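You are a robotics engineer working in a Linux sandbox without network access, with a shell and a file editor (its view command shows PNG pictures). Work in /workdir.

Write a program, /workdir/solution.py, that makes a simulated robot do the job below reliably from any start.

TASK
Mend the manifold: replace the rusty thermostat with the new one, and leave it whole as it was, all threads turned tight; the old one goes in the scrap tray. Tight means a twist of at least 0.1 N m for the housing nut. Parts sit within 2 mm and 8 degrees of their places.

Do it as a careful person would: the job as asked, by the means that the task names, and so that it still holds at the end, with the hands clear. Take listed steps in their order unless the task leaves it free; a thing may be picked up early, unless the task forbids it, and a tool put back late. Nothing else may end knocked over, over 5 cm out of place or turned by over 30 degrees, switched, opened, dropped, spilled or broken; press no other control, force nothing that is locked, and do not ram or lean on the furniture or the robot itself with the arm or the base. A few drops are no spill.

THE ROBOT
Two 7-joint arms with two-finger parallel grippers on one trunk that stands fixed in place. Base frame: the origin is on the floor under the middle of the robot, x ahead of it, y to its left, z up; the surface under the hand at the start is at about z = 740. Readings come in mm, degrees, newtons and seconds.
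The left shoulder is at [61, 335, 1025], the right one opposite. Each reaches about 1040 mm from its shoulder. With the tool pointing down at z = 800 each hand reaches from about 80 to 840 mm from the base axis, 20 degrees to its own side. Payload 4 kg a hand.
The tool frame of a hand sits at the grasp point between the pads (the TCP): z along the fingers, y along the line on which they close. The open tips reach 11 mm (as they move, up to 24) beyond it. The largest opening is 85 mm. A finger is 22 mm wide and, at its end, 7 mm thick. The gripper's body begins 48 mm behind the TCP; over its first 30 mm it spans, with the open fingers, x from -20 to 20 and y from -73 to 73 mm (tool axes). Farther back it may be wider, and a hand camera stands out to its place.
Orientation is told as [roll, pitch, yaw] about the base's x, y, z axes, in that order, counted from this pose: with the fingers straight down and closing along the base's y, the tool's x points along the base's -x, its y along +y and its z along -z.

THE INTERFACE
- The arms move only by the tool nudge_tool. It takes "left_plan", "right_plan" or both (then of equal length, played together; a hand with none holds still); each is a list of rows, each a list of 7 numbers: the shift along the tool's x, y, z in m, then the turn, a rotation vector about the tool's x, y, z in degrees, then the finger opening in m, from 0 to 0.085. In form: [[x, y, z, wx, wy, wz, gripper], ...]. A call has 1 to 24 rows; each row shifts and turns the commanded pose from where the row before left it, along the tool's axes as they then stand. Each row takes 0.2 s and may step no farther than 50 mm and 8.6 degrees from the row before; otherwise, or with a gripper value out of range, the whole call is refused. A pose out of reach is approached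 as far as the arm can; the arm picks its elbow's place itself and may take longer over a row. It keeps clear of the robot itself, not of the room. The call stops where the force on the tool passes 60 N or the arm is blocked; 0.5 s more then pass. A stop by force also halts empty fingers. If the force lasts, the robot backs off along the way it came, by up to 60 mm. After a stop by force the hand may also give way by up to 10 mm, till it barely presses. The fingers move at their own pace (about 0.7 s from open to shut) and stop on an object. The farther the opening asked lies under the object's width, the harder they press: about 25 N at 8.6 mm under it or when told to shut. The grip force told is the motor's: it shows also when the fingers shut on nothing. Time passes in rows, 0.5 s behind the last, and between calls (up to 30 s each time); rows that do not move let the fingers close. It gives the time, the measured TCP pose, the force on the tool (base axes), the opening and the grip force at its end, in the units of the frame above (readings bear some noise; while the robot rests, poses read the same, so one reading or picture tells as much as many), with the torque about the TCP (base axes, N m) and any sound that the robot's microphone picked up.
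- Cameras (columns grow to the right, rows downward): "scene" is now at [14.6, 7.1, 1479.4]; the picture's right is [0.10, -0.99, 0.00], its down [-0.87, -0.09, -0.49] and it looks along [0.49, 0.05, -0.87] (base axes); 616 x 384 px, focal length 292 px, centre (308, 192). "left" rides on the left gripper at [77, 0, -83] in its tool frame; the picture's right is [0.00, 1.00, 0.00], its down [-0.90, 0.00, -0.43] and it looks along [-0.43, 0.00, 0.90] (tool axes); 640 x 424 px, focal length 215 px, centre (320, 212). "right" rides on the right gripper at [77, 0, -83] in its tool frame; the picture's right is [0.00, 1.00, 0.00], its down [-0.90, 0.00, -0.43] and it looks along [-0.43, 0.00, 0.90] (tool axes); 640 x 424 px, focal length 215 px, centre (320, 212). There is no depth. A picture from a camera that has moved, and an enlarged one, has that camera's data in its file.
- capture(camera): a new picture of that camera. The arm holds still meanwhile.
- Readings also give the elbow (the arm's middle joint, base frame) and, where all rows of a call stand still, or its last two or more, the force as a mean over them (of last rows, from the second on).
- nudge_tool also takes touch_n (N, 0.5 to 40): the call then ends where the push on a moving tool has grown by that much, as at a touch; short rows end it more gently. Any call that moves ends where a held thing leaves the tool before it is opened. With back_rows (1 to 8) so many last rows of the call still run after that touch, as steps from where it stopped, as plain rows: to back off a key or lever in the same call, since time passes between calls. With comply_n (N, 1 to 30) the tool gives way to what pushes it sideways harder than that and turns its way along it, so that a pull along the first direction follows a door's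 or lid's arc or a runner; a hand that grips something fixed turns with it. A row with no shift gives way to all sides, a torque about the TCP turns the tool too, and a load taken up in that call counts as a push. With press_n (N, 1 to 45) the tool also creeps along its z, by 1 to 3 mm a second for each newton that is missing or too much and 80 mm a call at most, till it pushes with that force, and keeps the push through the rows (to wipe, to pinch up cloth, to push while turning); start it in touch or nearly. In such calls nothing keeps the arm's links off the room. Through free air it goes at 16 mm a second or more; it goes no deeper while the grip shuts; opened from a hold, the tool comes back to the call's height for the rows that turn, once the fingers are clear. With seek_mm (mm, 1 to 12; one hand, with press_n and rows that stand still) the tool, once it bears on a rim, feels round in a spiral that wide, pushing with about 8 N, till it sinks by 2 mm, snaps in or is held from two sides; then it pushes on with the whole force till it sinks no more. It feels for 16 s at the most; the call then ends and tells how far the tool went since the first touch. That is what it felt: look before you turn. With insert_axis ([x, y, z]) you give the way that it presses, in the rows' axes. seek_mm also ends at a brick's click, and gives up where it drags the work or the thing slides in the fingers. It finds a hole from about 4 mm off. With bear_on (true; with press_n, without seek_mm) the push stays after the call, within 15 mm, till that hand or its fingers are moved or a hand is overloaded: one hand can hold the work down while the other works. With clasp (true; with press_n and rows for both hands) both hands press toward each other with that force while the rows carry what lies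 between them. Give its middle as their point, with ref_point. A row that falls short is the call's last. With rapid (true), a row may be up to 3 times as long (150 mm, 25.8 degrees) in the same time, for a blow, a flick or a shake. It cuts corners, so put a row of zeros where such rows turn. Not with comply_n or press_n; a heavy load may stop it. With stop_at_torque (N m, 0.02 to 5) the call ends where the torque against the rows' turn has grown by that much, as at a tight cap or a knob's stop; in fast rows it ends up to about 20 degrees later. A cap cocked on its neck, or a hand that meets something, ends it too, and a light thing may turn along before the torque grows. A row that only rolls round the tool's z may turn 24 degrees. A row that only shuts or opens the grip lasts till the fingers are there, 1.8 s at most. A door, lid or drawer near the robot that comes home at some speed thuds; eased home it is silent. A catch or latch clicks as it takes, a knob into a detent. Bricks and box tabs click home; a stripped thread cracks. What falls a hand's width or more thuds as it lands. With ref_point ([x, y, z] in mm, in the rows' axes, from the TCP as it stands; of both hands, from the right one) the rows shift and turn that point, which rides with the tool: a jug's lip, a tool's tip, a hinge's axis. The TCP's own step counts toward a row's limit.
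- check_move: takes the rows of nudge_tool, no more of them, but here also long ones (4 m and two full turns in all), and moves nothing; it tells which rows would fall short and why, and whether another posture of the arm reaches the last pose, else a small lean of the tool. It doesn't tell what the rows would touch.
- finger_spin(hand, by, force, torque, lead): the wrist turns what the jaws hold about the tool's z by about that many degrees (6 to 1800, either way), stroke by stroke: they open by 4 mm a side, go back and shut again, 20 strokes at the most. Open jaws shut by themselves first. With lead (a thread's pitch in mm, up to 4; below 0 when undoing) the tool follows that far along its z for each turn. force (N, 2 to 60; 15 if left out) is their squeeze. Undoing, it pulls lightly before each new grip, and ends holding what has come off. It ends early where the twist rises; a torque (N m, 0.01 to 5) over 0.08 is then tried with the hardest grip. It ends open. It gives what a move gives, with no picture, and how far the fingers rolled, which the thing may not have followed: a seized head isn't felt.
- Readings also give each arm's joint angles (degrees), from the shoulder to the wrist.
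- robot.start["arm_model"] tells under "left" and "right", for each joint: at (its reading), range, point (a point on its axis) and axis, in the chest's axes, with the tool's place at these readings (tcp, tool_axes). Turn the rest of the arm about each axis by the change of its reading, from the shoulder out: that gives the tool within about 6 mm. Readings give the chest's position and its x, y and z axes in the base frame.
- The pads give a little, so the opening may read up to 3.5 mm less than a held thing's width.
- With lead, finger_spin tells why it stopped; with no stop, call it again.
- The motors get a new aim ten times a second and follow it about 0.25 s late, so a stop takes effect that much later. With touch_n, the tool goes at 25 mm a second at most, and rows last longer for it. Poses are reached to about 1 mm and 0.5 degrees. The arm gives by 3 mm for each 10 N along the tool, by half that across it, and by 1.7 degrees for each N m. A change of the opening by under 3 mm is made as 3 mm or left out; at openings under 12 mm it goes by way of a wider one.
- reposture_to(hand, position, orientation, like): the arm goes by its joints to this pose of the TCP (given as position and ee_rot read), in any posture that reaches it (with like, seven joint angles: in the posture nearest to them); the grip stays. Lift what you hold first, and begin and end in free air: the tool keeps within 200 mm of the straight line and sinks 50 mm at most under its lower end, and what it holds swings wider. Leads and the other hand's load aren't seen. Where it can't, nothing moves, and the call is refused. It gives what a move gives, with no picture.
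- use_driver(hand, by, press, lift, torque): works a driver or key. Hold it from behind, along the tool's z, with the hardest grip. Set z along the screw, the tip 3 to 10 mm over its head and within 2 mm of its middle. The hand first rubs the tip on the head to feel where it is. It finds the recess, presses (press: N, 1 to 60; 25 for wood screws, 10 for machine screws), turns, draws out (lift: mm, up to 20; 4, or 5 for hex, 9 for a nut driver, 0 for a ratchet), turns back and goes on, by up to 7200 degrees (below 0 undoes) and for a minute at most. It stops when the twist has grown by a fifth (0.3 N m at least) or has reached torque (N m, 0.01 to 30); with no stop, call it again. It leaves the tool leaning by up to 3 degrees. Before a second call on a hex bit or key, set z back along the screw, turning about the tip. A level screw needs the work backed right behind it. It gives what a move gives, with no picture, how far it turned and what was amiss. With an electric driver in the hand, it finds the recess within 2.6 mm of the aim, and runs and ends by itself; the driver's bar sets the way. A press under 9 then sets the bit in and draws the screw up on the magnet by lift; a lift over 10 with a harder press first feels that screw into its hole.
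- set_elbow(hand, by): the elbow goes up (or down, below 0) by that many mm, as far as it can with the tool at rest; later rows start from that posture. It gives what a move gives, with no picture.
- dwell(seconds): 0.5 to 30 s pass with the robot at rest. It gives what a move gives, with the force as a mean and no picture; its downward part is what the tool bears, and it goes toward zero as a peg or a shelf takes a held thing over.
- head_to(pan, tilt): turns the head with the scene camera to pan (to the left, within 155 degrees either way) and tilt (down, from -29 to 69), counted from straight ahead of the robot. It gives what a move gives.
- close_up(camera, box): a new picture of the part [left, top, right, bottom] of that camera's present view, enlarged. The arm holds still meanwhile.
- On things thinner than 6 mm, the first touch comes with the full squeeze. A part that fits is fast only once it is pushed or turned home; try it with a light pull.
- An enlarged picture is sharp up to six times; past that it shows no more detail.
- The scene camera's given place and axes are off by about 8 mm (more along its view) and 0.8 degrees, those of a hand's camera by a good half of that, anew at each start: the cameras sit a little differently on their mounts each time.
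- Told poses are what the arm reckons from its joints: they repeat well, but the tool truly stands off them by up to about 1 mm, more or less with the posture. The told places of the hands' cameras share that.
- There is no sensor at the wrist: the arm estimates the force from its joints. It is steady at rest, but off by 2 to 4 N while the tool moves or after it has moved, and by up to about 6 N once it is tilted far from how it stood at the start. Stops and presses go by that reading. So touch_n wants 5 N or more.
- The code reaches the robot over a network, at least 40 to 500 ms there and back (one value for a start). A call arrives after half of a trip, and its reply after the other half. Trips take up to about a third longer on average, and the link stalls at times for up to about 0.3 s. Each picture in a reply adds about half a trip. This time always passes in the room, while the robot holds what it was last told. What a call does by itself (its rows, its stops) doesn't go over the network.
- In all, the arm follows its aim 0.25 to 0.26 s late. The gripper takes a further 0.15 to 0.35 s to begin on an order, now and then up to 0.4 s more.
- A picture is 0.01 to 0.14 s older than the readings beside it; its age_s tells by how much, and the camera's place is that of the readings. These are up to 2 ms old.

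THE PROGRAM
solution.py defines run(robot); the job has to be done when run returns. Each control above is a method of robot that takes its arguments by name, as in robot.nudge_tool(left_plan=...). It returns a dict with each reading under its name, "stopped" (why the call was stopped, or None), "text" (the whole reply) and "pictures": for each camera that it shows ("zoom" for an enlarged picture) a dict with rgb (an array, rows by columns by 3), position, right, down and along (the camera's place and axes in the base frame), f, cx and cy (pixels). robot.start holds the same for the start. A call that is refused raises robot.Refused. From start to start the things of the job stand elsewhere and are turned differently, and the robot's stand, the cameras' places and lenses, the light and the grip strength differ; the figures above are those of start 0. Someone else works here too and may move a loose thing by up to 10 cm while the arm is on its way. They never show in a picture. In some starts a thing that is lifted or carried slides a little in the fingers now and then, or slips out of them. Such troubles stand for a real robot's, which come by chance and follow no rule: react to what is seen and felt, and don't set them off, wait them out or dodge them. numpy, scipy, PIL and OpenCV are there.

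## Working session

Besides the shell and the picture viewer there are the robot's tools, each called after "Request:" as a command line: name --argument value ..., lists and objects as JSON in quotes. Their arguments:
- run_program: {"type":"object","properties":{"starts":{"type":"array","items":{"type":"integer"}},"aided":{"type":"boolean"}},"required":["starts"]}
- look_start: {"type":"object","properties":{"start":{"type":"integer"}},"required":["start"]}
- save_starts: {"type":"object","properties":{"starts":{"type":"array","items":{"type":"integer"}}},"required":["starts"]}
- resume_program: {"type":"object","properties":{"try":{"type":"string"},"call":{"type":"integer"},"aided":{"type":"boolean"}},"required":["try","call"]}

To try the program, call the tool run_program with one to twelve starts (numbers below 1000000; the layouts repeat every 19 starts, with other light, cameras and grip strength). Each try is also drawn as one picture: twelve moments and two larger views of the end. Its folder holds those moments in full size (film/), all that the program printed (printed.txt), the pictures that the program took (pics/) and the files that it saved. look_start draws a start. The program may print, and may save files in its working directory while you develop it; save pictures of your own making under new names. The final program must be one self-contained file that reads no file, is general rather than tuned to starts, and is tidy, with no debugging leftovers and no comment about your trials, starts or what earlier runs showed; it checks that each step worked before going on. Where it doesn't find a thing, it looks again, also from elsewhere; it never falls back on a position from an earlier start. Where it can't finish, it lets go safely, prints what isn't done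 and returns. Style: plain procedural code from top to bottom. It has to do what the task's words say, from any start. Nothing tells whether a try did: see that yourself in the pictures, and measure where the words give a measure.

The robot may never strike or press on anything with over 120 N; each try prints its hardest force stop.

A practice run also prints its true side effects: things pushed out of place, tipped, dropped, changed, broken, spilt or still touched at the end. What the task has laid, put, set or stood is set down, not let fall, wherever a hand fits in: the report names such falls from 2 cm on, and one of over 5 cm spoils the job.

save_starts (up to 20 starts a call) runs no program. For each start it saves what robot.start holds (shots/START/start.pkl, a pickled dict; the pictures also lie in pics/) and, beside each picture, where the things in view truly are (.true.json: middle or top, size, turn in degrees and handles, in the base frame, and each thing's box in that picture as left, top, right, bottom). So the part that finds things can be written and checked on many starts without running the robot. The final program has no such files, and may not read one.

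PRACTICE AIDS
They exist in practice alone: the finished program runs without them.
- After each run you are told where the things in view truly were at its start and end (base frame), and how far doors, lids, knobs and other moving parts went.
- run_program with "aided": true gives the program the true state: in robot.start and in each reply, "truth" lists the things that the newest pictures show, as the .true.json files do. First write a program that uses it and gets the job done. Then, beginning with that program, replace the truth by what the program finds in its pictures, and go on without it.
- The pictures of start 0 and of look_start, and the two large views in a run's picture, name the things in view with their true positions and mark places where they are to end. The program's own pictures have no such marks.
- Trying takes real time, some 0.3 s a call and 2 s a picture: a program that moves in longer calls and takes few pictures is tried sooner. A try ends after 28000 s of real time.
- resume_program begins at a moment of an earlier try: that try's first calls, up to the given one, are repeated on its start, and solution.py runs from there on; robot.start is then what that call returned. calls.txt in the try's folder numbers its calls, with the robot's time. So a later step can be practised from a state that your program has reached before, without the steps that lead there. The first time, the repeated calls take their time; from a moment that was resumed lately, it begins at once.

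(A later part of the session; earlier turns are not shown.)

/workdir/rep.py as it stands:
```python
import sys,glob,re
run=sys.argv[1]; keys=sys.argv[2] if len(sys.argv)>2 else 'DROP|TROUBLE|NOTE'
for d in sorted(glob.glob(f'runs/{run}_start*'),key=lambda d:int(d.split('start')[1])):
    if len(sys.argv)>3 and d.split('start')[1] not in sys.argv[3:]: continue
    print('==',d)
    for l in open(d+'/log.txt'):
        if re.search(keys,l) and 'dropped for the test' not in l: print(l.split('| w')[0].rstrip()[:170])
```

Request:
run_program --starts '[2,3,4,5,6,10,13,14,17,18]' --aided true

```text
start 2: the program ran to its end; ended at 1022 s after 495 calls; force stops 0; side effects: water outlet was dropped, not set down; thermostat new was dropped, not set down; picture: runs/024_start2/film.png
truly, at the start (base frame, mm): water manifold middle [368.0, -120.0, 785.0], turned -121.0 degrees; thermostat middle [425.0, 252.0, 773.0], turned 95.0 degrees; thermostat housing middle [374.0, -124.0, 845.0], turned -121.0 degrees; housing nut middle [398.0, -83.0, 827.0], turned -121.0 degrees; housing nut middle [350.0, -164.0, 827.0], turned -121.0 degrees; rusty thermostat middle [374.0, -124.0, 805.0], turned -121.0 degrees; scrap tray top [435.0, -359.0, 744.0], turned -125.0 degrees; scrap tray middle [435.0, -359.0, 754.0], turned -125.0 degrees; thermostat leaflet middle [659.0, -81.0, 873.0], turned -86.0 degrees; spare part board middle [393.0, 213.0, 760.0], turned -71.0 degrees
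truly, at the end (base frame, mm): water manifold middle [368.0, -120.0, 785.0], turned -121.0 degrees; thermostat middle [374.0, -123.0, 805.0], turned 60.0 degrees; thermostat housing middle [275.0, -48.0, 766.0], turned -135.0 degrees; housing nut middle [443.0, 27.0, 745.0], turned -63.0 degrees; housing nut middle [497.0, -213.0, 745.0], turned -61.0 degrees; rusty thermostat middle [435.0, -359.0, 768.0], turned -122.0 degrees; scrap tray top [435.0, -359.0, 744.0], turned -125.0 degrees; red plug middle [437.0, 517.0, 748.0], turned 0.0 degrees; scrap tray middle [435.0, -359.0, 754.0], turned -125.0 degrees; red plug middle [472.0, 552.0, 748.0], turned 0.0 degrees; red plug middle [507.0, 522.0, 748.0], turned 0.0 degrees; red plug middle [542.0, 557.0, 748.0], turned 0.0 degrees; spare part board middle [393.0, 213.0, 760.0], turned -71.0 degrees; black plug middle [577.0, 567.0, 748.0], turned 0.0 degrees
Not done: put the housing back; put the first nut back; put the second nut back; tighten the first nut; tighten the second nut; see that the rusty thermostat is still in the tray

start 3: the program ran to its end; ended at 700 s after 315 calls; force stops 0; side effects: water outlet is still touched; picture: runs/024_start3/film.png
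truly, at the start (base frame, mm): water manifold middle [368.0, -96.0, 785.0], turned -92.0 degrees; thermostat middle [391.0, 247.0, 774.0], turned -122.0 degrees; thermostat housing middle [375.0, -96.0, 845.0], turned -92.0 degrees; housing nut middle [377.0, -49.0, 827.0], turned -92.0 degrees; housing nut middle [374.0, -143.0, 827.0], turned -92.0 degrees; scrap tray top [410.0, -349.0, 744.0], turned -99.0 degrees; thermostat leaflet middle [631.0, -64.0, 873.0], turned -80.0 degrees; scrap tray middle [410.0, -349.0, 754.0], turned -99.0 degrees; spare part board middle [365.0, 280.0, 760.0], turned -84.0 degrees
truly, at the end (base frame, mm): water manifold middle [368.0, -95.0, 785.0], turned -92.0 degrees; thermostat middle [391.0, 247.0, 774.0], turned -122.0 degrees; thermostat housing middle [190.0, -7.0, 754.0], turned -94.0 degrees; housing nut middle [368.0, 67.0, 745.0], turned -92.0 degrees; housing nut middle [353.0, -235.0, 745.0], turned -33.0 degrees; rusty thermostat middle [375.0, -96.0, 805.0], turned -92.0 degrees; scrap tray top [410.0, -349.0, 744.0], turned -99.0 degrees; scrap tray middle [410.0, -349.0, 754.0], turned -99.0 degrees; red plug middle [437.0, 567.0, 748.0], turned 0.0 degrees; spare part board middle [365.0, 280.0, 760.0], turned -84.0 degrees; red plug middle [507.0, 572.0, 748.0], turned 0.0 degrees; red plug middle [472.0, 602.0, 748.0], turned 0.0 degrees; red plug middle [542.0, 607.0, 748.0], turned 0.0 degrees; black plug middle [577.0, 617.0, 748.0], turned 0.0 degrees; orange t-shirt middle [388.0, -720.0, 751.0], its own corners (two of the hem, then the upper outer ends) [[546.0, -674.0, 748.0], [546.0, -766.0, 750.0], [443.0, -820.0, 750.0], [443.0, -619.0, 750.0]], the middle of its top edge [571.0, -719.0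, 742.0], 29% lying open
Not done: take off the housing; put the rusty thermostat in the scrap tray; fit the new thermostat; put the housing back; put the first nut back; put the second nut back; tighten the first nut; tighten the second nut; see that the rusty thermostat is still in the tray

start 4: the program ran to its end; ended at 1091 s after 471 calls; force stops 0; side effects: thermostat worn was dropped, not set down; picture: runs/024_start4/film.png
truly, at the start (base frame, mm): water manifold middle [456.0, 61.0, 785.0], turned -51.0 degrees; thermostat middle [503.0, 351.0, 773.0], turned -14.0 degrees; thermostat housing middle [462.0, 66.0, 845.0], turned -51.0 degrees; housing nut middle [433.0, 102.0, 827.0], turned -51.0 degrees; housing nut middle [492.0, 29.0, 827.0], turned -51.0 degrees; scrap tray top [436.0, -299.0, 744.0], turned -82.0 degrees; spare part board middle [480.0, 286.0, 760.0], turned -65.0 degrees
truly, at the end (base frame, mm): water manifold middle [456.0, 61.0, 785.0], turned -51.0 degrees; thermostat middle [462.0, 66.0, 805.0], turned -51.0 degrees; thermostat housing middle [382.0, -48.0, 766.0], turned -37.0 degrees; housing nut middle [351.0, 180.0, 745.0], turned -49.0 degrees; housing nut middle [485.0, -83.0, 745.0], turned 21.0 degrees; rusty thermostat middle [436.0, -299.0, 768.0], turned -83.0 degrees; scrap tray top [436.0, -299.0, 744.0], turned -82.0 degrees; scrap tray middle [436.0, -299.0, 754.0], turned -82.0 degrees; red plug middle [487.0, 567.0, 748.0], turned 0.0 degrees; spare part board middle [480.0, 286.0, 760.0], turned -65.0 degrees; red plug middle [522.0, 602.0, 748.0], turned 0.0 degrees; red plug middle [557.0, 572.0, 748.0], turned 0.0 degrees; red plug middle [592.0, 607.0, 748.0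], turned 0.0 degrees; orange t-shirt middle [438.0, -720.0, 751.0], its own corners (two of the hem, then the upper outer ends) [[595.0, -674.0, 748.0], [595.0, -766.0, 750.0], [493.0, -820.0, 750.0], [493.0, -619.0, 750.0]], the middle of its top edge [621.0, -720.0, 742.0], 29% lying open; black plug middle [627.0, 617.0, 748.0], turned 0.0 degrees
Not done: put the housing back; put the first nut back; put the second nut back; tighten the first nut; tighten the second nut; see that the rusty thermostat is still in the tray

start 5: the program ran to its end; ended at 777 s after 285 calls; force stops 0; side effects: none; picture: runs/024_start5/film.png
truly, at the start (base frame, mm): water manifold middle [383.0, -84.0, 785.0], turned -159.0 degrees; thermostat middle [415.0, 217.0, 773.0], turned 112.0 degrees; thermostat housing middle [385.0, -91.0, 845.0], turned -159.0 degrees; housing nut middle [429.0, -74.0, 827.0], turned -159.0 degrees; housing nut middle [341.0, -108.0, 827.0], turned -159.0 degrees; rusty thermostat middle [385.0, -91.0, 805.0], turned -159.0 degrees; scrap tray top [366.0, -399.0, 744.0], turned -110.0 degrees; thermostat leaflet middle [643.0, -44.0, 873.0], turned -85.0 degrees; scrap tray middle [366.0, -399.0, 754.0], turned -110.0 degrees; spare part board middle [447.0, 179.0, 760.0], turned -79.0 degrees
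truly, at the end (base frame, mm): water manifold middle [383.0, -84.0, 785.0], turned -159.0 degrees; thermostat middle [415.0, 217.0, 773.0], turned 112.0 degrees; thermostat housing middle [347.0, -2.0, 773.0], turned -159.0 degrees; housing nut middle [428.0, 34.0, 745.0], turned -160.0 degrees; housing nut middle [357.0, -222.0, 745.0], turned -159.0 degrees; rusty thermostat middle [385.0, -91.0, 805.0], turned -159.0 degrees; scrap tray top [366.0, -399.0, 744.0], turned -110.0 degrees; scrap tray middle [366.0, -399.0, 754.0], turned -110.0 degrees; red plug middle [437.0, 517.0, 748.0], turned 0.0 degrees; red plug middle [472.0, 552.0, 748.0], turned 0.0 degrees; red plug middle [507.0, 522.0, 748.0], turned 0.0 degrees; red plug middle [542.0, 557.0, 748.0], turned 0.0 degrees; black plug middle [577.0, 567.0, 748.0], turned 0.0 degrees; spare part board middle [447.0, 179.0, 760.0], turned -79.0 degrees
Not done: take off the housing; put the rusty thermostat in the scrap tray; fit the new thermostat; put the housing back; put the first nut back; put the second nut back; tighten the first nut; tighten the second nut; see that the rusty thermostat is still in the tray

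start 6: the program ran to its end; ended at 1791 s after 952 calls; force stops 0; side effects: none; picture: runs/024_start6/film.png
truly, at the start (base frame, mm): water manifold middle [374.0, -18.0, 785.0], turned -72.0 degrees; thermostat middle [353.0, 287.0, 774.0], turned 134.0 degrees; thermostat housing middle [381.0, -16.0, 845.0], turned -72.0 degrees; housing nut middle [367.0, 29.0, 827.0], turned -72.0 degrees; housing nut middle [396.0, -60.0, 827.0], turned -72.0 degrees; rusty thermostat middle [381.0, -16.0, 805.0], turned -72.0 degrees; scrap tray top [420.0, -289.0, 744.0], turned -101.0 degrees; thermostat leaflet middle [640.0, 56.0, 873.0], turned -109.0 degrees; spare part board middle [392.0, 268.0, 760.0], turned -112.0 degrees; scrap tray middle [420.0, -289.0, 754.0], turned -101.0 degrees
truly, at the end (base frame, mm): water manifold middle [374.0, -18.0, 785.0], turned -72.0 degrees; thermostat middle [382.0, -16.0, 805.0], turned -72.0 degrees; thermostat housing middle [381.0, -16.0, 845.0], turned -72.0 degrees; housing nut middle [367.0, 29.0, 827.0], turned -85.0 degrees; housing nut middle [396.0, -60.0, 827.0], turned -85.0 degrees; rusty thermostat middle [417.0, -291.0, 765.0], turned -86.0 degrees; scrap tray top [420.0, -289.0, 744.0], turned -101.0 degrees; scrap tray middle [420.0, -289.0, 754.0], turned -101.0 degrees; spare part board middle [392.0, 268.0, 760.0], turned -112.0 degrees; red plug middle [437.0, 617.0, 748.0], turned 0.0 degrees; red plug middle [507.0, 622.0, 748.0], turned 0.0 degrees; orange t-shirt middle [388.0, -670.0, 751.0], its own corners (two of the hem, then the upper outer ends) [[546.0, -624.0, 748.0], [546.0, -716.0, 750.0], [443.0, -770.0, 750.0], [443.0, -569.0, 750.0]], the middle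 of its top edge [571.0, -669.0, 742.0], 29% lying open; red plug middle [472.0, 652.0, 748.0], turned 0.0 degrees; red plug middle [542.0, 657.0, 748.0], turned 0.0 degrees; black plug middle [577.0, 667.0, 748.0], turned 0.0 degrees
Done: the new thermostat is in, both nuts are tight and the rusty one is in the scrap tray.

start 10: the program ran to its end; ended at 1544 s after 710 calls; force stops 0; side effects: none; picture: runs/024_start10/film.png
truly, at the start (base frame, mm): water manifold middle [443.0, -26.0, 785.0], turned -27.0 degrees; thermostat middle [408.0, 225.0, 773.0], turned 36.0 degrees; thermostat housing middle [447.0, -19.0, 845.0], turned -27.0 degrees; housing nut middle [405.0, 2.0, 827.0], turned -27.0 degrees; housing nut middle [489.0, -40.0, 827.0], turned -27.0 degrees; rusty thermostat middle [447.0, -19.0, 805.0], turned -27.0 degrees; scrap tray top [423.0, -366.0, 744.0], turned -75.0 degrees; thermostat leaflet middle [708.0, -118.0, 873.0], turned -80.0 degrees; spare part board middle [457.0, 239.0, 760.0], turned -110.0 degrees; scrap tray middle [423.0, -366.0, 754.0], turned -75.0 degrees
truly, at the end (base frame, mm): water manifold middle [443.0, -26.0, 785.0], turned -27.0 degrees; thermostat middle [447.0, -19.0, 805.0], turned -27.0 degrees; thermostat housing middle [446.0, -19.0, 845.0], turned -27.0 degrees; housing nut middle [405.0, 2.0, 827.0], turned 14.0 degrees; housing nut middle [489.0, -40.0, 827.0], turned 72.0 degrees; rusty thermostat middle [417.0, -365.0, 765.0], turned -55.0 degrees; scrap tray top [423.0, -366.0, 744.0], turned -75.0 degrees; scrap tray middle [423.0, -366.0, 754.0], turned -75.0 degrees; red plug middle [487.0, 517.0, 748.0], turned 0.0 degrees; red plug middle [522.0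, 552.0, 748.0], turned 0.0 degrees; red plug middle [557.0, 522.0, 748.0], turned 0.0 degrees; spare part board middle [457.0, 239.0, 760.0], turned -110.0 degrees; red plug middle [592.0, 557.0, 748.0], turned 0.0 degrees; black plug middle [627.0, 567.0, 748.0], turned 0.0 degrees
Done: the new thermostat is in, both nuts are tight and the rusty one is in the scrap tray.

start 13: the program ran to its end; ended at 757 s after 330 calls; force stops 0; side effects: none; picture: runs/024_start13/film.png
truly, at the start (base frame, mm): water manifold middle [424.0, -47.0, 785.0], turned -105.0 degrees; thermostat middle [394.0, 280.0, 773.0], turned -82.0 degrees; thermostat housing middle [431.0, -49.0, 845.0], turned -105.0 degrees; housing nut middle [443.0, -4.0, 827.0], turned -105.0 degrees; housing nut middle [419.0, -94.0, 827.0], turned -105.0 degrees; scrap tray top [423.0, -257.0, 744.0], turned -91.0 degrees; scrap tray middle [423.0, -257.0, 754.0], turned -91.0 degrees; thermostat leaflet middle [657.0, -14.0, 873.0], turned -83.0 degrees; spare part board middle [379.0, 330.0, 760.0], turned -95.0 degrees
truly, at the end (base frame, mm): water manifold middle [424.0, -47.0, 785.0], turned -105.0 degrees; thermostat middle [394.0, 280.0, 773.0], turned -82.0 degrees; thermostat housing middle [271.0, -164.0, 766.0], turned -29.0 degrees; housing nut middle [446.0, 108.0, 745.0], turned -47.0 degrees; housing nut middle [297.0, -171.0, 745.0], turned -163.0 degrees; rusty thermostat middle [431.0, -49.0, 805.0], turned -105.0 degrees; scrap tray top [423.0, -257.0, 744.0], turned -91.0 degrees; spare part board middle [379.0, 330.0, 760.0], turned -95.0 degrees; red plug middle [437.0, 617.0, 748.0], turned 0.0 degrees; scrap tray middle [423.0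, -257.0, 754.0], turned -91.0 degrees; red plug middle [507.0, 622.0, 748.0], turned 0.0 degrees; orange t-shirt middle [388.0, -670.0, 751.0], its own corners (two of the hem, then the upper outer ends) [[546.0, -624.0, 748.0], [546.0, -716.0, 750.0], [443.0, -770.0, 750.0], [443.0, -569.0, 750.0]], the middle of its top edge [571.0, -669.0, 742.0], 29% lying open; red plug middle [472.0, 652.0, 748.0], turned 0.0 degrees; red plug middle [542.0, 657.0, 748.0], turned 0.0 degrees; black plug middle [577.0, 667.0, 748.0], turned 0.0 degrees
Not done: take off the housing; put the rusty thermostat in the scrap tray; fit the new thermostat; put the housing back; put the first nut back; put the second nut back; tighten the first nut; tighten the second nut; see that the rusty thermostat is still in the tray

start 14: the program crashed; ended at 1172 s after 561 calls; force stops 0; side effects: none; picture: runs/024_start14/film.png
truly, at the start (base frame, mm): water manifold middle [470.0, -52.0, 785.0], turned -113.0 degrees; thermostat middle [415.0, 264.0, 773.0], turned 174.0 degrees; thermostat housing middle [477.0, -55.0, 845.0], turned -113.0 degrees; housing nut middle [496.0, -12.0, 827.0], turned -113.0 degrees; housing nut middle [458.0, -98.0, 827.0], turned -113.0 degrees; scrap tray top [418.0, -301.0, 744.0], turned -74.0 degrees; scrap tray middle [418.0, -301.0, 754.0], turned -74.0 degrees; spare part board middle [473.0, 273.0, 760.0], turned -118.0 degrees; thermostat leaflet middle [702.0, -23.0, 873.0], turned -87.0 degrees
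truly, at the end (base frame, mm): water manifold middle [470.0, -52.0, 785.0], turned -114.0 degrees; thermostat middle [587.0, -78.0, 762.0], turned -132.0 degrees; thermostat housing middle [360.0, 69.0, 773.0], turned 156.0 degrees; housing nut middle [454.0, 102.0, 745.0], turned -108.0 degrees; housing nut middle [349.0, -155.0, 745.0], turned -118.0 degrees; rusty thermostat middle [414.0, -306.0, 765.0], turned -164.0 degrees; scrap tray top [418.0, -301.0, 744.0], turned -74.0 degrees; spare part board middle [473.0, 273.0, 760.0], turned -118.0 degrees; scrap tray middle [418.0, -301.0, 754.0], turned -74.0 degrees; red plug middle [487.0, 567.0, 748.0], turned 0.0 degrees; red plug middle [557.0, 572.0, 748.0], turned 0.0 degrees; red plug middle [522.0, 602.0, 748.0], turned 0.0 degrees; orange t-shirt middle [438.0, -720.0, 751.0], its own corners (two of the hem, then the upper outer ends) [[596.0, -674.0, 748.0], [596.0, -766.0, 750.0], [493.0, -820.0, 750.0], [493.0, -619.0, 750.0]], the middle of its top edge [621.0, -719.0, 742.0], 29% lying open
search too long

start 17: the program crashed; ended at 1286 s after 628 calls; force stops 0; side effects: thermostat new is still touched; thermostat worn was dropped, not set down; picture: runs/024_start17/film.png
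truly, at the start (base frame, mm): water manifold middle [355.0, 19.0, 785.0], turned -15.0 degrees; thermostat middle [415.0, 221.0, 774.0], turned -48.0 degrees; thermostat housing middle [356.0, 26.0, 845.0], turned -15.0 degrees; housing nut middle [311.0, 39.0, 827.0], turned -15.0 degrees; housing nut middle [402.0, 14.0, 827.0], turned -15.0 degrees; rusty thermostat middle [356.0, 26.0, 805.0], turned -15.0 degrees; scrap tray top [428.0, -329.0, 744.0], turned -63.0 degrees; spare part board middle [439.0, 254.0, 760.0], turned -86.0 degrees; thermostat leaflet middle [655.0, 6.0, 873.0], turned -85.0 degrees
truly, at the end (base frame, mm): water manifold middle [355.0, 19.0, 785.0], turned -15.0 degrees; thermostat middle [184.0, 220.0, 744.0], turned 152.0 degrees; thermostat housing middle [318.0, -118.0, 773.0], turned -46.0 degrees; housing nut middle [324.0, 174.0, 745.0], turned -16.0 degrees; housing nut middle [456.0, -102.0, 745.0], turned -123.0 degrees; rusty thermostat middle [430.0, -328.0, 768.0], turned -67.0 degrees; scrap tray top [428.0, -329.0, 744.0], turned -63.0 degrees; thermostat leaflet middle [655.0, 6.0, 873.0], turned -85.0 degrees; spare part board middle [439.0, 254.0, 760.0], turned -86.0 degrees; scrap tray middle [428.0, -329.0, 754.0], turned -63.0 degrees; orange t-shirt middle [388.0, -720.0, 751.0], its own corners (two of the hem, then the upper outer ends) [[546.0, -674.0, 748.0], [546.0, -766.0, 750.0], [443.0, -820.0, 750.0], [443.0, -619.0, 750.0]], the middle of its top edge [571.0, -719.0, 742.0], 29% lying open
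search too long

start 18: the program ran to its end; ended at 1475 s after 720 calls; force stops 0; side effects: thermostat worn was dropped, not set down; picture: runs/024_start18/film.png
truly, at the start (base frame, mm): water manifold middle [467.0, -24.0, 785.0], turned -86.0 degrees; thermostat middle [484.0, 414.0, 765.0], turned -77.0 degrees; thermostat housing middle [475.0, -23.0, 845.0], turned -86.0 degrees; housing nut middle [472.0, 24.0, 827.0], turned -86.0 degrees; housing nut middle [478.0, -70.0, 827.0], turned -86.0 degrees; scrap tray top [456.0, -219.0, 744.0], turned -90.0 degrees; scrap tray middle [456.0, -219.0, 754.0], turned -90.0 degrees; spare part board middle [426.0, 386.0, 760.0], turned -72.0 degrees; thermostat leaflet middle [725.0, 38.0, 873.0], turned -105.0 degrees
truly, at the end (base frame, mm): water manifold middle [468.0, -24.0, 785.0], turned -86.0 degrees; thermostat housing middle [475.0, -23.0, 845.0], turned -85.0 degrees; housing nut middle [472.0, 24.0, 827.0], turned -47.0 degrees; housing nut middle [478.0, -70.0, 827.0], turned 17.0 degrees; rusty thermostat middle [457.0, -221.0, 768.0], turned -125.0 degrees; scrap tray top [456.0, -220.0, 744.0], turned -91.0 degrees; spare part board middle [426.0, 386.0, 760.0], turned -72.0 degrees; orange t-shirt middle [438.0, -620.0, 751.0], its own corners (two of the hem, then the upper outer ends) [[596.0, -574.0, 748.0], [596.0, -666.0, 750.0], [493.0, -720.0, 750.0], [493.0, -519.0, 750.0]], the middle of its top edge [621.0, -619.0, 742.0], 29% lying open; scrap tray middle [456.0, -220.0, 754.0], turned -91.0 degrees; red plug middle [487.0, 667.0, 748.0], turned 0.0 degrees; red plug middle [557.0, 672.0, 748.0], turned 0.0 degrees; red plug middle [522.0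, 702.0, 748.0], turned 0.0 degrees
Done: the new thermostat is in, both nuts are tight and the rusty one is in the scrap tray.
```

```bash
cd /workdir && python3 rep.py 024 'DROP|TROUBLE|NOTE' | cut -c1-130 | awk '{k=$3 $4 $5 $6 $7; if(k==p && $3=="TROUBLE"){n++; next}; if(n) print "   (x" n+1 ")"; n=0; p=k; print}' | grep -v "slipped out"; python3 rep.py 024 ' stub ' | tr '\n' ' ' | sed 's/==/\n/g'; python3 rep.py 024 ' tray \[' | awk 'NR%6==2' | head -12
```

```text
== runs/024_start2
 241.1 r DROP first nut 3 [ -16.8  -137.25  112.7 ]
 461.9 r DROP housing 6 [121.81 131.58  44.6 ]
 503.2 r DROP rusty thermostat 12 [-171.79 -172.35   14.3 ]
 576.8 l DROP new thermostat 2 [238.72  98.23 113.3 ]
 651.7 l DROP new thermostat 20 [421.36  82.34 113.1 ]
 806.5 r DROP housing 10 [-55.59 -23.82 112.9 ]
 828.1 r TROUBLE there is no room for the hand at the housing
   (x13)
== runs/024_start3
 411.0 r DROP second nut 2 [130.94   8.22 113.3 ]
 434.9 r DROP second nut 4 [158.67  10.58  44.9 ]
 461.4 r DROP housing 2 [ 97.98  68.75 112.4 ]
 501.4 r TROUBLE there is no room for the hand at the housing
   (x13)
== runs/024_start4
 268.1 r DROP first nut 4 [-146.03   90.21   78.7 ]
 564.9 r DROP rusty thermostat 11 [-268.62  245.88   47.3 ]
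 655.8 l DROP new thermostat 0 [ 181.32 -185.29  113.7 ]
 721.8 l DROP new thermostat 1 [ 0.21  0.47 83.6 ]
 807.0 r DROP housing 7 [-11.99  59.86 113.2 ]
 871.4 r TROUBLE there is no room for the hand at the housing
   (x13)
== runs/024_start5
 540.0 r DROP housing 7 [ -8.46 163.6   10.7 ]
 551.3 r TROUBLE something is in the way of the housing
 557.1 r DROP housing 1 [ -2.58  35.78 113.2 ]
 572.3 r TROUBLE there is no room for the hand at the housing
   (x11)
== runs/024_start6
 231.6 r DROP first nut 4 [-112.8   108.17   79.2 ]
 447.3 r DROP housing 9 [-343.93 -123.16   79.2 ]
 486.9 r DROP rusty thermostat 9 [-271.39   48.27   47.4 ]
 549.3 r DROP rusty thermostat 0 [-251.27   16.36  113.4 ]
 643.9 l DROP new thermostat 4 [132.59   7.81 113.2 ]
 848.1 l TROUBLE the new thermostat is no longer where it was
 948.9 l DROP new thermostat 12 [ 45.28  40.32 112.3 ]
1264.2 r DROP first nut 3 [-74.92  48.45 112.5 ]
== runs/024_start10
 266.5 r DROP first nut 7 [-119.37  107.66  -23.4 ]
 470.1 r DROP second nut 6 [132.69 -81.62   9.7 ]
 505.4 r DROP housing 3 [-10.57 156.02 113.  ]
 587.5 r DROP rusty thermostat 5 [-81.39 193.39 113.1 ]
 651.8 r DROP rusty thermostat 2 [-83.65 200.76 112.8 ]
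 793.6 l DROP new thermostat 6 [ 0.71 -1.14 53.4 ]
 827.6 l DROP new thermostat 2 [-0.7   0.47 83.2 ]
 868.7 l TROUBLE the new thermostat has not gone home
 933.6 r DROP housing 0 [  3.58  91.03 113.9 ]
1298.5 r DROP second nut 12 [47.37  0.34 68.2 ]
== runs/024_start13
 433.1 r DROP second nut 9 [155.49  24.89 -23.2 ]
 463.5 r DROP housing 1 [ 61.2   71.08 112.3 ]
 529.2 r DROP housing 7 [-76.59 -46.06 112.8 ]
 583.8 r TROUBLE there is no room for the hand at the housing
   (x12)
== runs/024_start14
 425.2 r DROP second nut 7 [134.56  83.57 -23.9 ]
 455.1 r DROP housing 0 [ 23.22  53.93 113.  ]
 520.6 r DROP housing 3 [ 56.42 130.16 112.9 ]
 749.1 r DROP rusty thermostat 6 [-219.15  -38.05  112.8 ]
 785.9 r DROP rusty thermostat 6 [-252.93  -44.11   23.2 ]
 880.6 l DROP new thermostat 7 [-1.6   1.38 85.2 ]
 910.7 l DROP new thermostat 9 [ -0.55   5.47 112.6 ]
== runs/024_start17
 251.0 r DROP first nut 4 [-129.53   97.98   78.5 ]
 301.8 r DROP first nut 13 [-221.85  260.33  113.5 ]
 777.0 r DROP second nut 7 [  73.4  -136.35  -24.  ]
 810.3 r DROP housing 3 [-26.83 154.1  113.7 ]
 858.3 r DROP rusty thermostat 3 [-66.95 129.3  112.4 ]
 922.1 r DROP rusty thermostat 10 [-166.49  323.92   48.7 ]
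1015.9 l DROP new thermostat 5 [ 39.02 -46.46 114.2 ]
== runs/024_start18
 240.3 r DROP first nut 0 [-55.27  32.72 113.  ]
 496.3 r DROP housing 5 [108.18 125.09  79.5 ]
 540.6 r DROP rusty thermostat 6 [-192.42   31.8    79.  ]
 569.0 r DROP rusty thermostat 1 [-187.67   30.94  113.2 ]
 733.5 l DROP new thermostat 4 [304.12 -85.45 112.4 ]
1189.3 r DROP second nut 9 [46.99 -0.03 69.2 ]

 runs/024_start2   36.0 l stub [[0.46 0.  ]] 59.1   62.4 r stub [[0.54 0.  ]] 59.36 
 runs/024_start3   32.5 l stub [[0.78 0.  ]] 87.7   56.8 r stub [[0.71 0.  ]] 88.01 
 runs/024_start4   36.5 l stub [[0.68 0.  ]] 128.69   66.8 r stub [[0.67 0.  ]] 128.45 
 runs/024_start5   42.6 l stub [[0.6 0. ]] 20.39   77.2 r stub [[0.69 0.  ]] 21.08 
 runs/024_start6   30.7 l stub [[0.63 0.  ]] 108.91   56.7 r stub [[0.7 0. ]] 108.39 
 runs/024_start10   36.6 l stub [[0.86 0.  ]] 153.47   67.9 r stub [[0.83 0.  ]] 153.16 
 runs/024_start13   30.0 l stub [[0.65 0.  ]] 74.82   55.8 r stub [[0.71 0.  ]] 74.93 
 runs/024_start14   32.6 l stub [[0.58 0.  ]] 66.37   58.7 r stub [[0.51 0.  ]] 66.32 
 runs/024_start17   36.3 l stub [[0.71 0.  ]] 164.63   65.5 r stub [[0.73 0.  ]] 164.45 
 runs/024_start18   33.9 l stub [[0.57 0.02]] 93.86   62.2 r stub [[0.56 0.01]] 94.28  480.4 r tray [ 436.03 -358.36] [147.86 118.82] 55.49 [([435.0, -359.0, 754.0], -125.0)]
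 571.0 r tray [ 436.47 -299.8 ] [117.56 147.89] 97.59 [([436.0, -299.0, 754.0], -82.0)]
 552.9 r tray [ 421.1  -290.02] [147.09 118.26] 78.69 [([420.0, -289.0, 754.0], -101.0)]
 657.7 r tray [ 422.72 -366.48] [118.14 148.14] 105.26 [([423.0, -366.0, 754.0], -75.0)]
 753.8 r tray [ 418.07 -302.43] [118.14 147.87] 105.26 [([418.0, -301.0, 754.0], -75.0)]
 865.1 r tray [ 429. -330.] [118.06 147.58] 116.57 [([428.0, -329.0, 754.0], -63.0)]
 573.4 r tray [ 456.  -220.5] [147. 114.] 90.0 [([456.0, -220.0, 754.0], -91.0)]
```

```bash
cd /workdir && show(){ awk -v a=$2 -v b=$3 '$1>=a && $1<=b' runs/024_start$1/log.txt | grep -v "drift\|recognise 1" | cut -d'|' -f1,2 | sed 's/| w.*//' | cut -c1-175; }; for x in "2 806 845" "3 461 515" "4 807 885" "5 540 585" "13 463 600"; do echo "== $x"; show $x; done
```

```text
== 2 806 845
 806.5 r DROP housing 10 [-55.59 -23.82 112.9 ]  
 806.5 r NOTE None dropped for the test []  
 806.5 r TROUBLE the housing slipped out of the fingers  
 817.3 r recognise 2 housing 0.19 score 0.36 at [ 369.54 -117.99  805.61] tilt 148.8 yaw -112.9 | off [ 91.62 -86.81  11.37] tilt 108 dyaw 22 
 828.1 r recognise 2 housing 0.24 score 0.55 at [ 372.71 -122.41  814.12] tilt 175.3 yaw -14.4 | off [100.16 -75.54  15.23] tilt 108 dyaw -59 
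 828.1 r sits [-1.08  1.56  2.12] 73.44  
 828.1 r TROUBLE there is no room for the hand at the housing  
 843.2 r recognise 2 housing 0.24 score 0.59 at [ 373.6  -121.79  814.01] tilt 175.8 yaw -119.6 | off [ 99.62 -75.98  15.1 ] tilt 108 dyaw 15 
 843.2 r sits [-0.19  2.19  2.01] 1.34  
 843.2 r TROUBLE there is no room for the hand at the housing  
== 3 461 515
 461.4 r DROP housing 2 [ 97.98  68.75 112.4 ]  
 461.4 r NOTE None dropped for the test []  
 461.4 r TROUBLE the housing slipped out of the fingers  
 489.0 r lookout [308.41   4.07 775.  ] 0 [array([ 374.99, -111.44,  801.18]), array([239.21, 118.31, 848.65]), array([ 546.96, -163.5 ,  833.09]), array([381.53, -16.94, 822.
 501.4 r recognise 2 housing 0.23 score 0.62 at [375.01 -94.72 814.42] tilt 176.6 yaw 88.0 | off [183.21 -88.54  26.48] tilt 56 dyaw 2 
 501.4 r TROUBLE there is no room for the hand at the housing  
== 4 807 885
 807.0 r DROP housing 7 [-11.99  59.86 113.2 ]  
 807.0 r NOTE None dropped for the test []  
 807.0 r TROUBLE the housing slipped out of the fingers  
 820.3 r recognise 2 housing 0.13 score 0.32 at [445.65  33.23 830.65] tilt 74.3 yaw 111.7 | off [38.78 61.45 73.56] tilt 108 dyaw -31 
 831.9 r recognise 2 housing 0.13 score 0.32 at [387.78 -33.21 799.  ] tilt 91.3 yaw -55.1 | off [31.56 35.37 32.25] tilt 108 dyaw -18 
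 857.0 r lookout [423.33  19.52 775.  ] 0 [array([458.67,  64.2 , 792.12]), array([383.8 , -46.01, 766.94]), array([231.33, 273.08, 766.49]), array([223.78, 340.6 , 768.7 ])] 
 871.4 r recognise 2 housing 0.24 score 0.63 at [462.35  66.31 814.96] tilt 176.9 yaw -51.7 | off [ 80.04 112.55  16.01] tilt 108 dyaw -15 
 871.4 r sits [0.5  0.07 2.96] 0.45  
 871.4 r TROUBLE there is no room for the hand at the housing  
== 5 540 585
 540.0 r DROP housing 7 [ -8.46 163.6   10.7 ]  
 540.0 r NOTE None dropped for the test []  
 540.0 r TROUBLE the right arm did not get there (dropped for the test)  
 542.3 r spot [318.  60.] 69.3 68.75 116.0  
 545.5 r load [-0.58 -0.72 16.41] 1.79 [ 2.36 -2.85  0.37] score 0.39 at [318.2   60.98 745.76] tilt 3.6 yaw 20.6 | off [ 0.56 -3.01  5.69] tilt 0 dyaw 1 
 549.4 r lowered [-0.26  0.71  7.22]  
 551.3 r TROUBLE something is in the way of the housing  
 553.5 r spot [ 447. -246.] 68.95 68.75 109.18  
 557.1 r DROP housing 1 [ -2.58  35.78 113.2 ]  
 557.1 r NOTE None dropped for the test []  
 557.1 r TROUBLE the housing slipped out of the fingers  
 572.3 r recognise 2 housing 0.16 score 0.59 at [386.04 -90.07 814.38] tilt 176.7 yaw -155.8 | off [ 38.17 -89.73   8.44] tilt 0 dyaw 3 
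 572.3 r TROUBLE there is no room for the hand at the housing  
== 13 463 600
 463.5 r DROP housing 1 [ 61.2   71.08 112.3 ]  
 463.5 r NOTE None dropped for the test []  
 463.5 r TROUBLE the housing slipped out of the fingers  
 493.1 r lookout [376.64  29.18 775.  ] 0 [array([330.79,  45.37, 768.82]), array([426.08, -84.99, 763.08]), array([433.28,  23.01, 749.64]), array([ 609.53, -190.94,  773.9 ]
 504.5 r recognise 2 housing 0.13 score 0.68 at [315.27  68.94 777.03] tilt 108.3 yaw 24.1 | off [-1.37 -0.14  0.66] tilt 108 dyaw 0 
 504.5 r spot [ 624. -420.] 53.36 55 131.0  
 504.5 r grip 1 room 1.0 cost None slant 0.0 (30, 37) open 50  
 518.6 r last look score 0.48 at [315.1   69.07 776.37] tilt 108.3 yaw 24.0 | off [-1.48  0.03 -0.01] tilt 108 dyaw 0 
 523.4 r grasp False [-0.15  0.02  0.08]  
 529.2 r DROP housing 7 [-76.59 -46.06 112.8 ]  
 529.2 r NOTE None dropped for the test []  
 529.2 r TROUBLE the housing slipped out of the fingers  
 541.4 r recognise 2 housing 0.13 score 0.24 at [ 473.03 -108.08  818.97] tilt 94.6 yaw 68.1 | off [170.13  63.95  50.31] tilt 108 dyaw -83 
 550.7 r recognise 2 housing 0.2 score 0.23 at [ 446.34 -112.8   849.3 ] tilt 162.6 yaw -105.3 | off [184.69  54.29  51.8 ] tilt 108 dyaw -76 
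 571.3 r lookout [ 433.46 -133.35  775.  ] 0 [array([582.53, -25.39, 784.79]), array([438.22, -48.56, 812.03])]  
 583.8 r recognise 2 housing 0.24 score 0.61 at [430.84 -47.77 814.5 ] tilt 176.5 yaw -106.4 | off [158.37 114.89  15.56] tilt 108 dyaw -77 
 583.8 r TROUBLE there is no room for the hand at the housing  
 598.0 r recognise 2 housing 0.23 score 0.59 at [430.34 -47.54 814.69] tilt 176.9 yaw -103.3 | off [158.33 115.02  15.73] tilt 108 dyaw -74 
 598.0 r TROUBLE there is no room for the hand at the housing  
```

```bash
cd /workdir && show(){ awk -v a=$2 -v b=$3 '$1>=a && $1<=b' runs/024_start$1/log.txt | grep -v "drift" | cut -d'|' -f1,2 | sed 's/| w.*//' | cut -c1-165; }; for x in "14 910 1030" "6 643 760"; do echo "== $x"; show $x; done; python3 - <<'E'
from PIL import Image
ims=[Image.open(f'runs/024_start{s}/film.png').crop((0,600,1280,1000)) for s in (3,17,14)]
o=Image.new('RGB',(1280,1200))
for k,i in enumerate(ims): o.paste(i,(0,400*k))
o.save('tmp/c.png')
E
```

```text
== 14 910 1030
 910.7 l DROP new thermostat 9 [ -0.55   5.47 112.6 ]  
 910.7 l NOTE None dropped for the test []  
 910.7 l TROUBLE the new thermostat slipped out of the fingers  
 916.7 l recognise 1 new thermostat 0.54 score 0.51 at [490.64 -65.59 859.73] tilt 0.0 yaw 89.9 | off [-96.36  12.41  93.73] tilt 140 dyaw 42 
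 923.0 l recognise 1 new thermostat 0.47 score 0.48 at [495.88 -47.12 859.66] tilt 0.0 yaw 150.7 | off [-91.12  30.88  93.66] tilt 140 dyaw -77 
 923.0 l recognise 2 new thermostat 0.3 score 0.29 at [490.51 -65.54 859.52] tilt 0.0 yaw 18.8 | off [-96.49  12.46  93.52] tilt 140 dyaw -29 
 932.8 l recognise 1 new thermostat 0.45 score 0.45 at [504.44 -34.1  796.59] tilt 95.1 yaw 54.4 | off [-78.9   42.32  34.95] tilt 140 dyaw 6 
 932.8 l recognise 2 new thermostat 0.29 score 0.27 at [495.8  -47.38 858.77] tilt 0.0 yaw 150.1 | off [-91.2   30.62  92.77] tilt 140 dyaw -78 
 940.7 l recognise 1 new thermostat 0.15 score 0.27 at [ 277.18 -326.68  832.27] tilt 132.8 yaw 44.9 | off [-312.76 -248.66   72.99] tilt 140 dyaw -3 
 944.2 l recognise 1 new thermostat 0.1 score 0.43 at [ 308.62 -276.13  864.84] tilt 128.8 yaw 103.6 | off [-281.5  -198.12  105.35] tilt 140 dyaw 56 
 948.0 l recognise 1 new thermostat 0.11 score 0.45 at [ 296.52 -271.09  841.71] tilt 51.2 yaw 43.2 | off [-287.36 -193.1    77.21] tilt 140 dyaw -5 
 948.0 l lookout [472.16 -53.41 762.  ] 0 [array([ 296.52, -271.09,  841.71])]  
 954.2 l recognise 1 new thermostat 0.23 score 0.45 at [ 276.08 -265.36  808.8 ] tilt 70.5 yaw 142.8 | off [-307.15 -187.36   45.47] tilt 140 dyaw -85 
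 960.7 l recognise 1 new thermostat 0.12 score 0.42 at [ 291.34 -262.07  866.26] tilt 109.6 yaw -152.2 | off [-299.43 -184.06  105.6 ] tilt 140 dyaw -20 
 960.7 l recognise 2 new thermostat 0.11 score 0.40 at [ 279.08 -271.22  831.86] tilt 109.6 yaw 128.3 | off [-311.69 -193.21   71.2 ] tilt 140 dyaw 80 
 969.0 l recognise 1 new thermostat 0.15 score 0.25 at [ 274.92 -298.85  862.38] tilt 114.9 yaw -171.4 | off [-308.56 -219.96  102.07] tilt 140 dyaw -39 
 969.0 l recognise 2 new thermostat 0.12 score 0.23 at [ 264.29 -260.84  790.48] tilt 109.4 yaw 135.3 | off [-326.48 -182.85   29.81] tilt 140 dyaw 87 
 978.0 l recognise 1 new thermostat 0.17 score 0.38 at [ 280.32 -105.65  863.34] tilt 57.9 yaw 148.2 | off [-303.29  -27.66   99.21] tilt 140 dyaw -80 
 981.9 l recognise 1 new thermostat 0.15 score 0.26 at [446.61 -94.55 815.13] tilt 146.9 yaw -43.6 | off [-138.56  -17.74   56.48] tilt 140 dyaw 88 
 985.6 l recognise 1 new thermostat 0.16 score 0.38 at [ 452.57 -126.19  803.9 ] tilt 91.0 yaw -125.8 | off [-136.04  -51.85   41.96] tilt 140 dyaw 6 
 989.2 l recognise 1 new thermostat 0.26 score 0.35 at [471.8  -69.33 862.3 ] tilt 35.0 yaw 42.1 | off [-116.55   10.52   97.02] tilt 140 dyaw -6 
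 989.2 l lookout [472.16 -53.41 762.  ] -75 []  
 996.0 l recognise 1 new thermostat 0.36 score 0.36 at [485.26 -41.98 865.07] tilt 40.9 yaw 96.8 | off [-104.27   35.32  100.04] tilt 140 dyaw 49 
 999.7 l recognise 1 new thermostat 0.19 score 0.38 at [ 466.27 -104.24  861.58] tilt 66.7 yaw 135.5 | off [-119.26  -22.87   98.  ] tilt 140 dyaw 88 
1003.7 l recognise 1 new thermostat 0.33 score 0.42 at [373.23  64.46 799.6 ] tilt 158.3 yaw -26.9 | off [-212.45  141.78   41.32] tilt 140 dyaw -75 
1007.5 l recognise 1 new thermostat 0.11 score 0.43 at [307.34 195.44 869.59] tilt 127.6 yaw 76.9 | off [-282.83  273.44  110.03] tilt 140 dyaw 29 
1007.5 l lookout [472.16 -53.41 762.  ] 75 []  
1014.1 l recognise 1 new thermostat 0.14 score 0.41 at [ 253.89 -115.32  841.31] tilt 120.1 yaw 77.4 | off [-336.57  -37.32   81.32] tilt 140 dyaw 29 
1018.1 l recognise 1 new thermostat 0.09 score 0.40 at [247.48 -30.89 830.02] tilt 120.1 yaw 40.3 | off [-342.98   47.11   70.03] tilt 140 dyaw -8 
1022.0 l recognise 1 new thermostat 0.22 score 0.43 at [415.19 -24.81 850.13] tilt 98.7 yaw 78.4 | off [-168.19   51.6    88.74] tilt 140 dyaw 30 
1026.0 l recognise 1 new thermostat 0.14 score 0.22 at [459.28   7.96 858.42] tilt 71.1 yaw 100.8 | off [-130.74   88.24   95.12] tilt 140 dyaw 53 
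1026.0 l lookout (360, 150) 0 []  
== 6 643 760
 643.9 l DROP new thermostat 4 [132.59   7.81 113.2 ]  
 643.9 l NOTE None dropped for the test []  
 643.9 l TROUBLE the new thermostat slipped out of the fingers  
 647.7 l recognise 1 new thermostat 0.16 score 0.24 at [350.84  80.78 861.46] tilt 120.8 yaw 9.3 | off [ -29.54 -102.6   102.5 ] tilt 59 dyaw 47 
 653.4 l recognise 1 new thermostat 0.18 score 0.48 at [366.  104.3 836.9] tilt 103.6 yaw -82.3 | off [ -9.75 -83.38  76.84] tilt 59 dyaw -44 
 661.9 l recognise 1 new thermostat 0.22 score 0.29 at [365.37 141.08 784.88] tilt 92.4 yaw 89.3 | off [ -7.64 -42.75  24.05] tilt 59 dyaw -53 
 661.9 l recognise 2 new thermostat 0.11 score 0.24 at [368.26 107.08 844.93] tilt 103.7 yaw -112.6 | off [ -7.48 -80.6   84.87] tilt 59 dyaw -75 
 670.7 l recognise 1 new thermostat 0.16 score 0.37 at [415.65  58.63 856.44] tilt 91.2 yaw 109.7 | off [  42.43 -124.08   95.52] tilt 59 dyaw -32 
 674.6 l recognise 1 new thermostat 0.3 score 0.37 at [388.37   5.92 871.13] tilt 20.3 yaw 5.2 | off [  11.83 -176.77  106.38] tilt 59 dyaw 43 
 678.5 l recognise 1 new thermostat 0.17 score 0.44 at [374.51  57.84 840.89] tilt 92.7 yaw -6.1 | off [  -3.81 -122.39   80.08] tilt 59 dyaw 32 
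 682.4 l recognise 1 new thermostat 0.19 score 0.24 at [382.76 -47.19 839.32] tilt 99.1 yaw -44.9 | off [   5.73 -227.24   78.95] tilt 59 dyaw -7 
 682.4 l lookout [332.88 107.96 762.  ] 0 []  
 688.4 l recognise 1 new thermostat 0.15 score 0.53 at [365.98  57.95 754.77] tilt 90.8 yaw -147.3 | off [ -12.32 -122.27   -6.17] tilt 59 dyaw 71 
 692.2 l recognise 1 new thermostat 0.2 score 0.37 at [354.89   6.17 856.73] tilt 90.1 yaw -74.0 | off [ -25.9  -179.12   95.74] tilt 59 dyaw -36 
 696.1 l recognise 1 new thermostat 0.23 score 0.34 at [371.31  -4.07 866.18] tilt 23.9 yaw 106.7 | off [  -7.14 -188.79  101.52] tilt 59 dyaw -35 
 700.0 l recognise 1 new thermostat 0.29 score 0.44 at [665.36  88.9  744.08] tilt 150.2 yaw -114.6 | off [288.96 -96.99 -13.44] tilt 59 dyaw -77 
 700.0 l lookout [332.88 107.96 762.  ] -75 [array([365.98,  57.95, 754.77])]  
 706.5 l recognise 1 new thermostat 0.21 score 0.41 at [364.56  66.02 747.45] tilt 105.1 yaw -132.7 | off [ -13.69 -114.32  -12.51] tilt 59 dyaw 85 
 712.0 l recognise 1 new thermostat 0.2 score 0.44 at [344.9   74.23 741.14] tilt 87.2 yaw -167.2 | off [ -30.8  -113.55  -20.05] tilt 59 dyaw 51 
 717.6 l recognise 1 new thermostat 0.16 score 0.48 at [364.99  73.45 825.91] tilt 75.5 yaw 71.0 | off [ -13.27 -106.89   63.91] tilt 59 dyaw -71 
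 721.6 l recognise 1 new thermostat 0.2 score 0.26 at [364.76  29.31 827.02] tilt 105.4 yaw -110.7 | off [ -15.84 -156.08   67.09] tilt 59 dyaw -73 
 725.2 l recognise 1 new thermostat 0.21 score 0.43 at [402.38  60.98 855.39] tilt 92.2 yaw -77.4 | off [  21.6  -124.32   94.55] tilt 59 dyaw -39 
 729.3 l recognise 1 new thermostat 0.22 score 0.36 at [410.85 -31.59 817.45] tilt 88.0 yaw 105.7 | off [  37.63 -214.28   56.31] tilt 59 dyaw -36 
 729.3 l lookout [332.88 107.96 762.  ] 75 [array([364.99,  73.45, 825.91])]  
 735.6 l recognise 1 new thermostat 0.23 score 0.39 at [388.85  72.91 857.4 ] tilt 100.7 yaw -150.4 | off [  10.58 -107.37   97.14] tilt 59 dyaw 68 
 741.3 l recognise 1 new thermostat 0.22 score 0.48 at [343.78  78.75 785.53] tilt 98.5 yaw -143.2 | off [ -31.93 -108.99   25.12] tilt 59 dyaw 75 
 749.3 l recognise 1 new thermostat 0.16 score 0.49 at [359.1   82.91 737.85] tilt 74.7 yaw 69.2 | off [ -16.65 -104.73  -24.21] tilt 59 dyaw -73 
 749.3 l recognise 2 new thermostat 0.15 score 0.29 at [351.06  83.54 798.91] tilt 97.7 yaw 4.4 | off [ -24.65 -104.21   38.45] tilt 59 dyaw 42 
 758.6 l recognise 1 new thermostat 0.16 score 0.41 at [379.53  94.29 851.29] tilt 94.7 yaw -123.5 | off [  3.82 -93.48  90.62] tilt 59 dyaw -85 
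```

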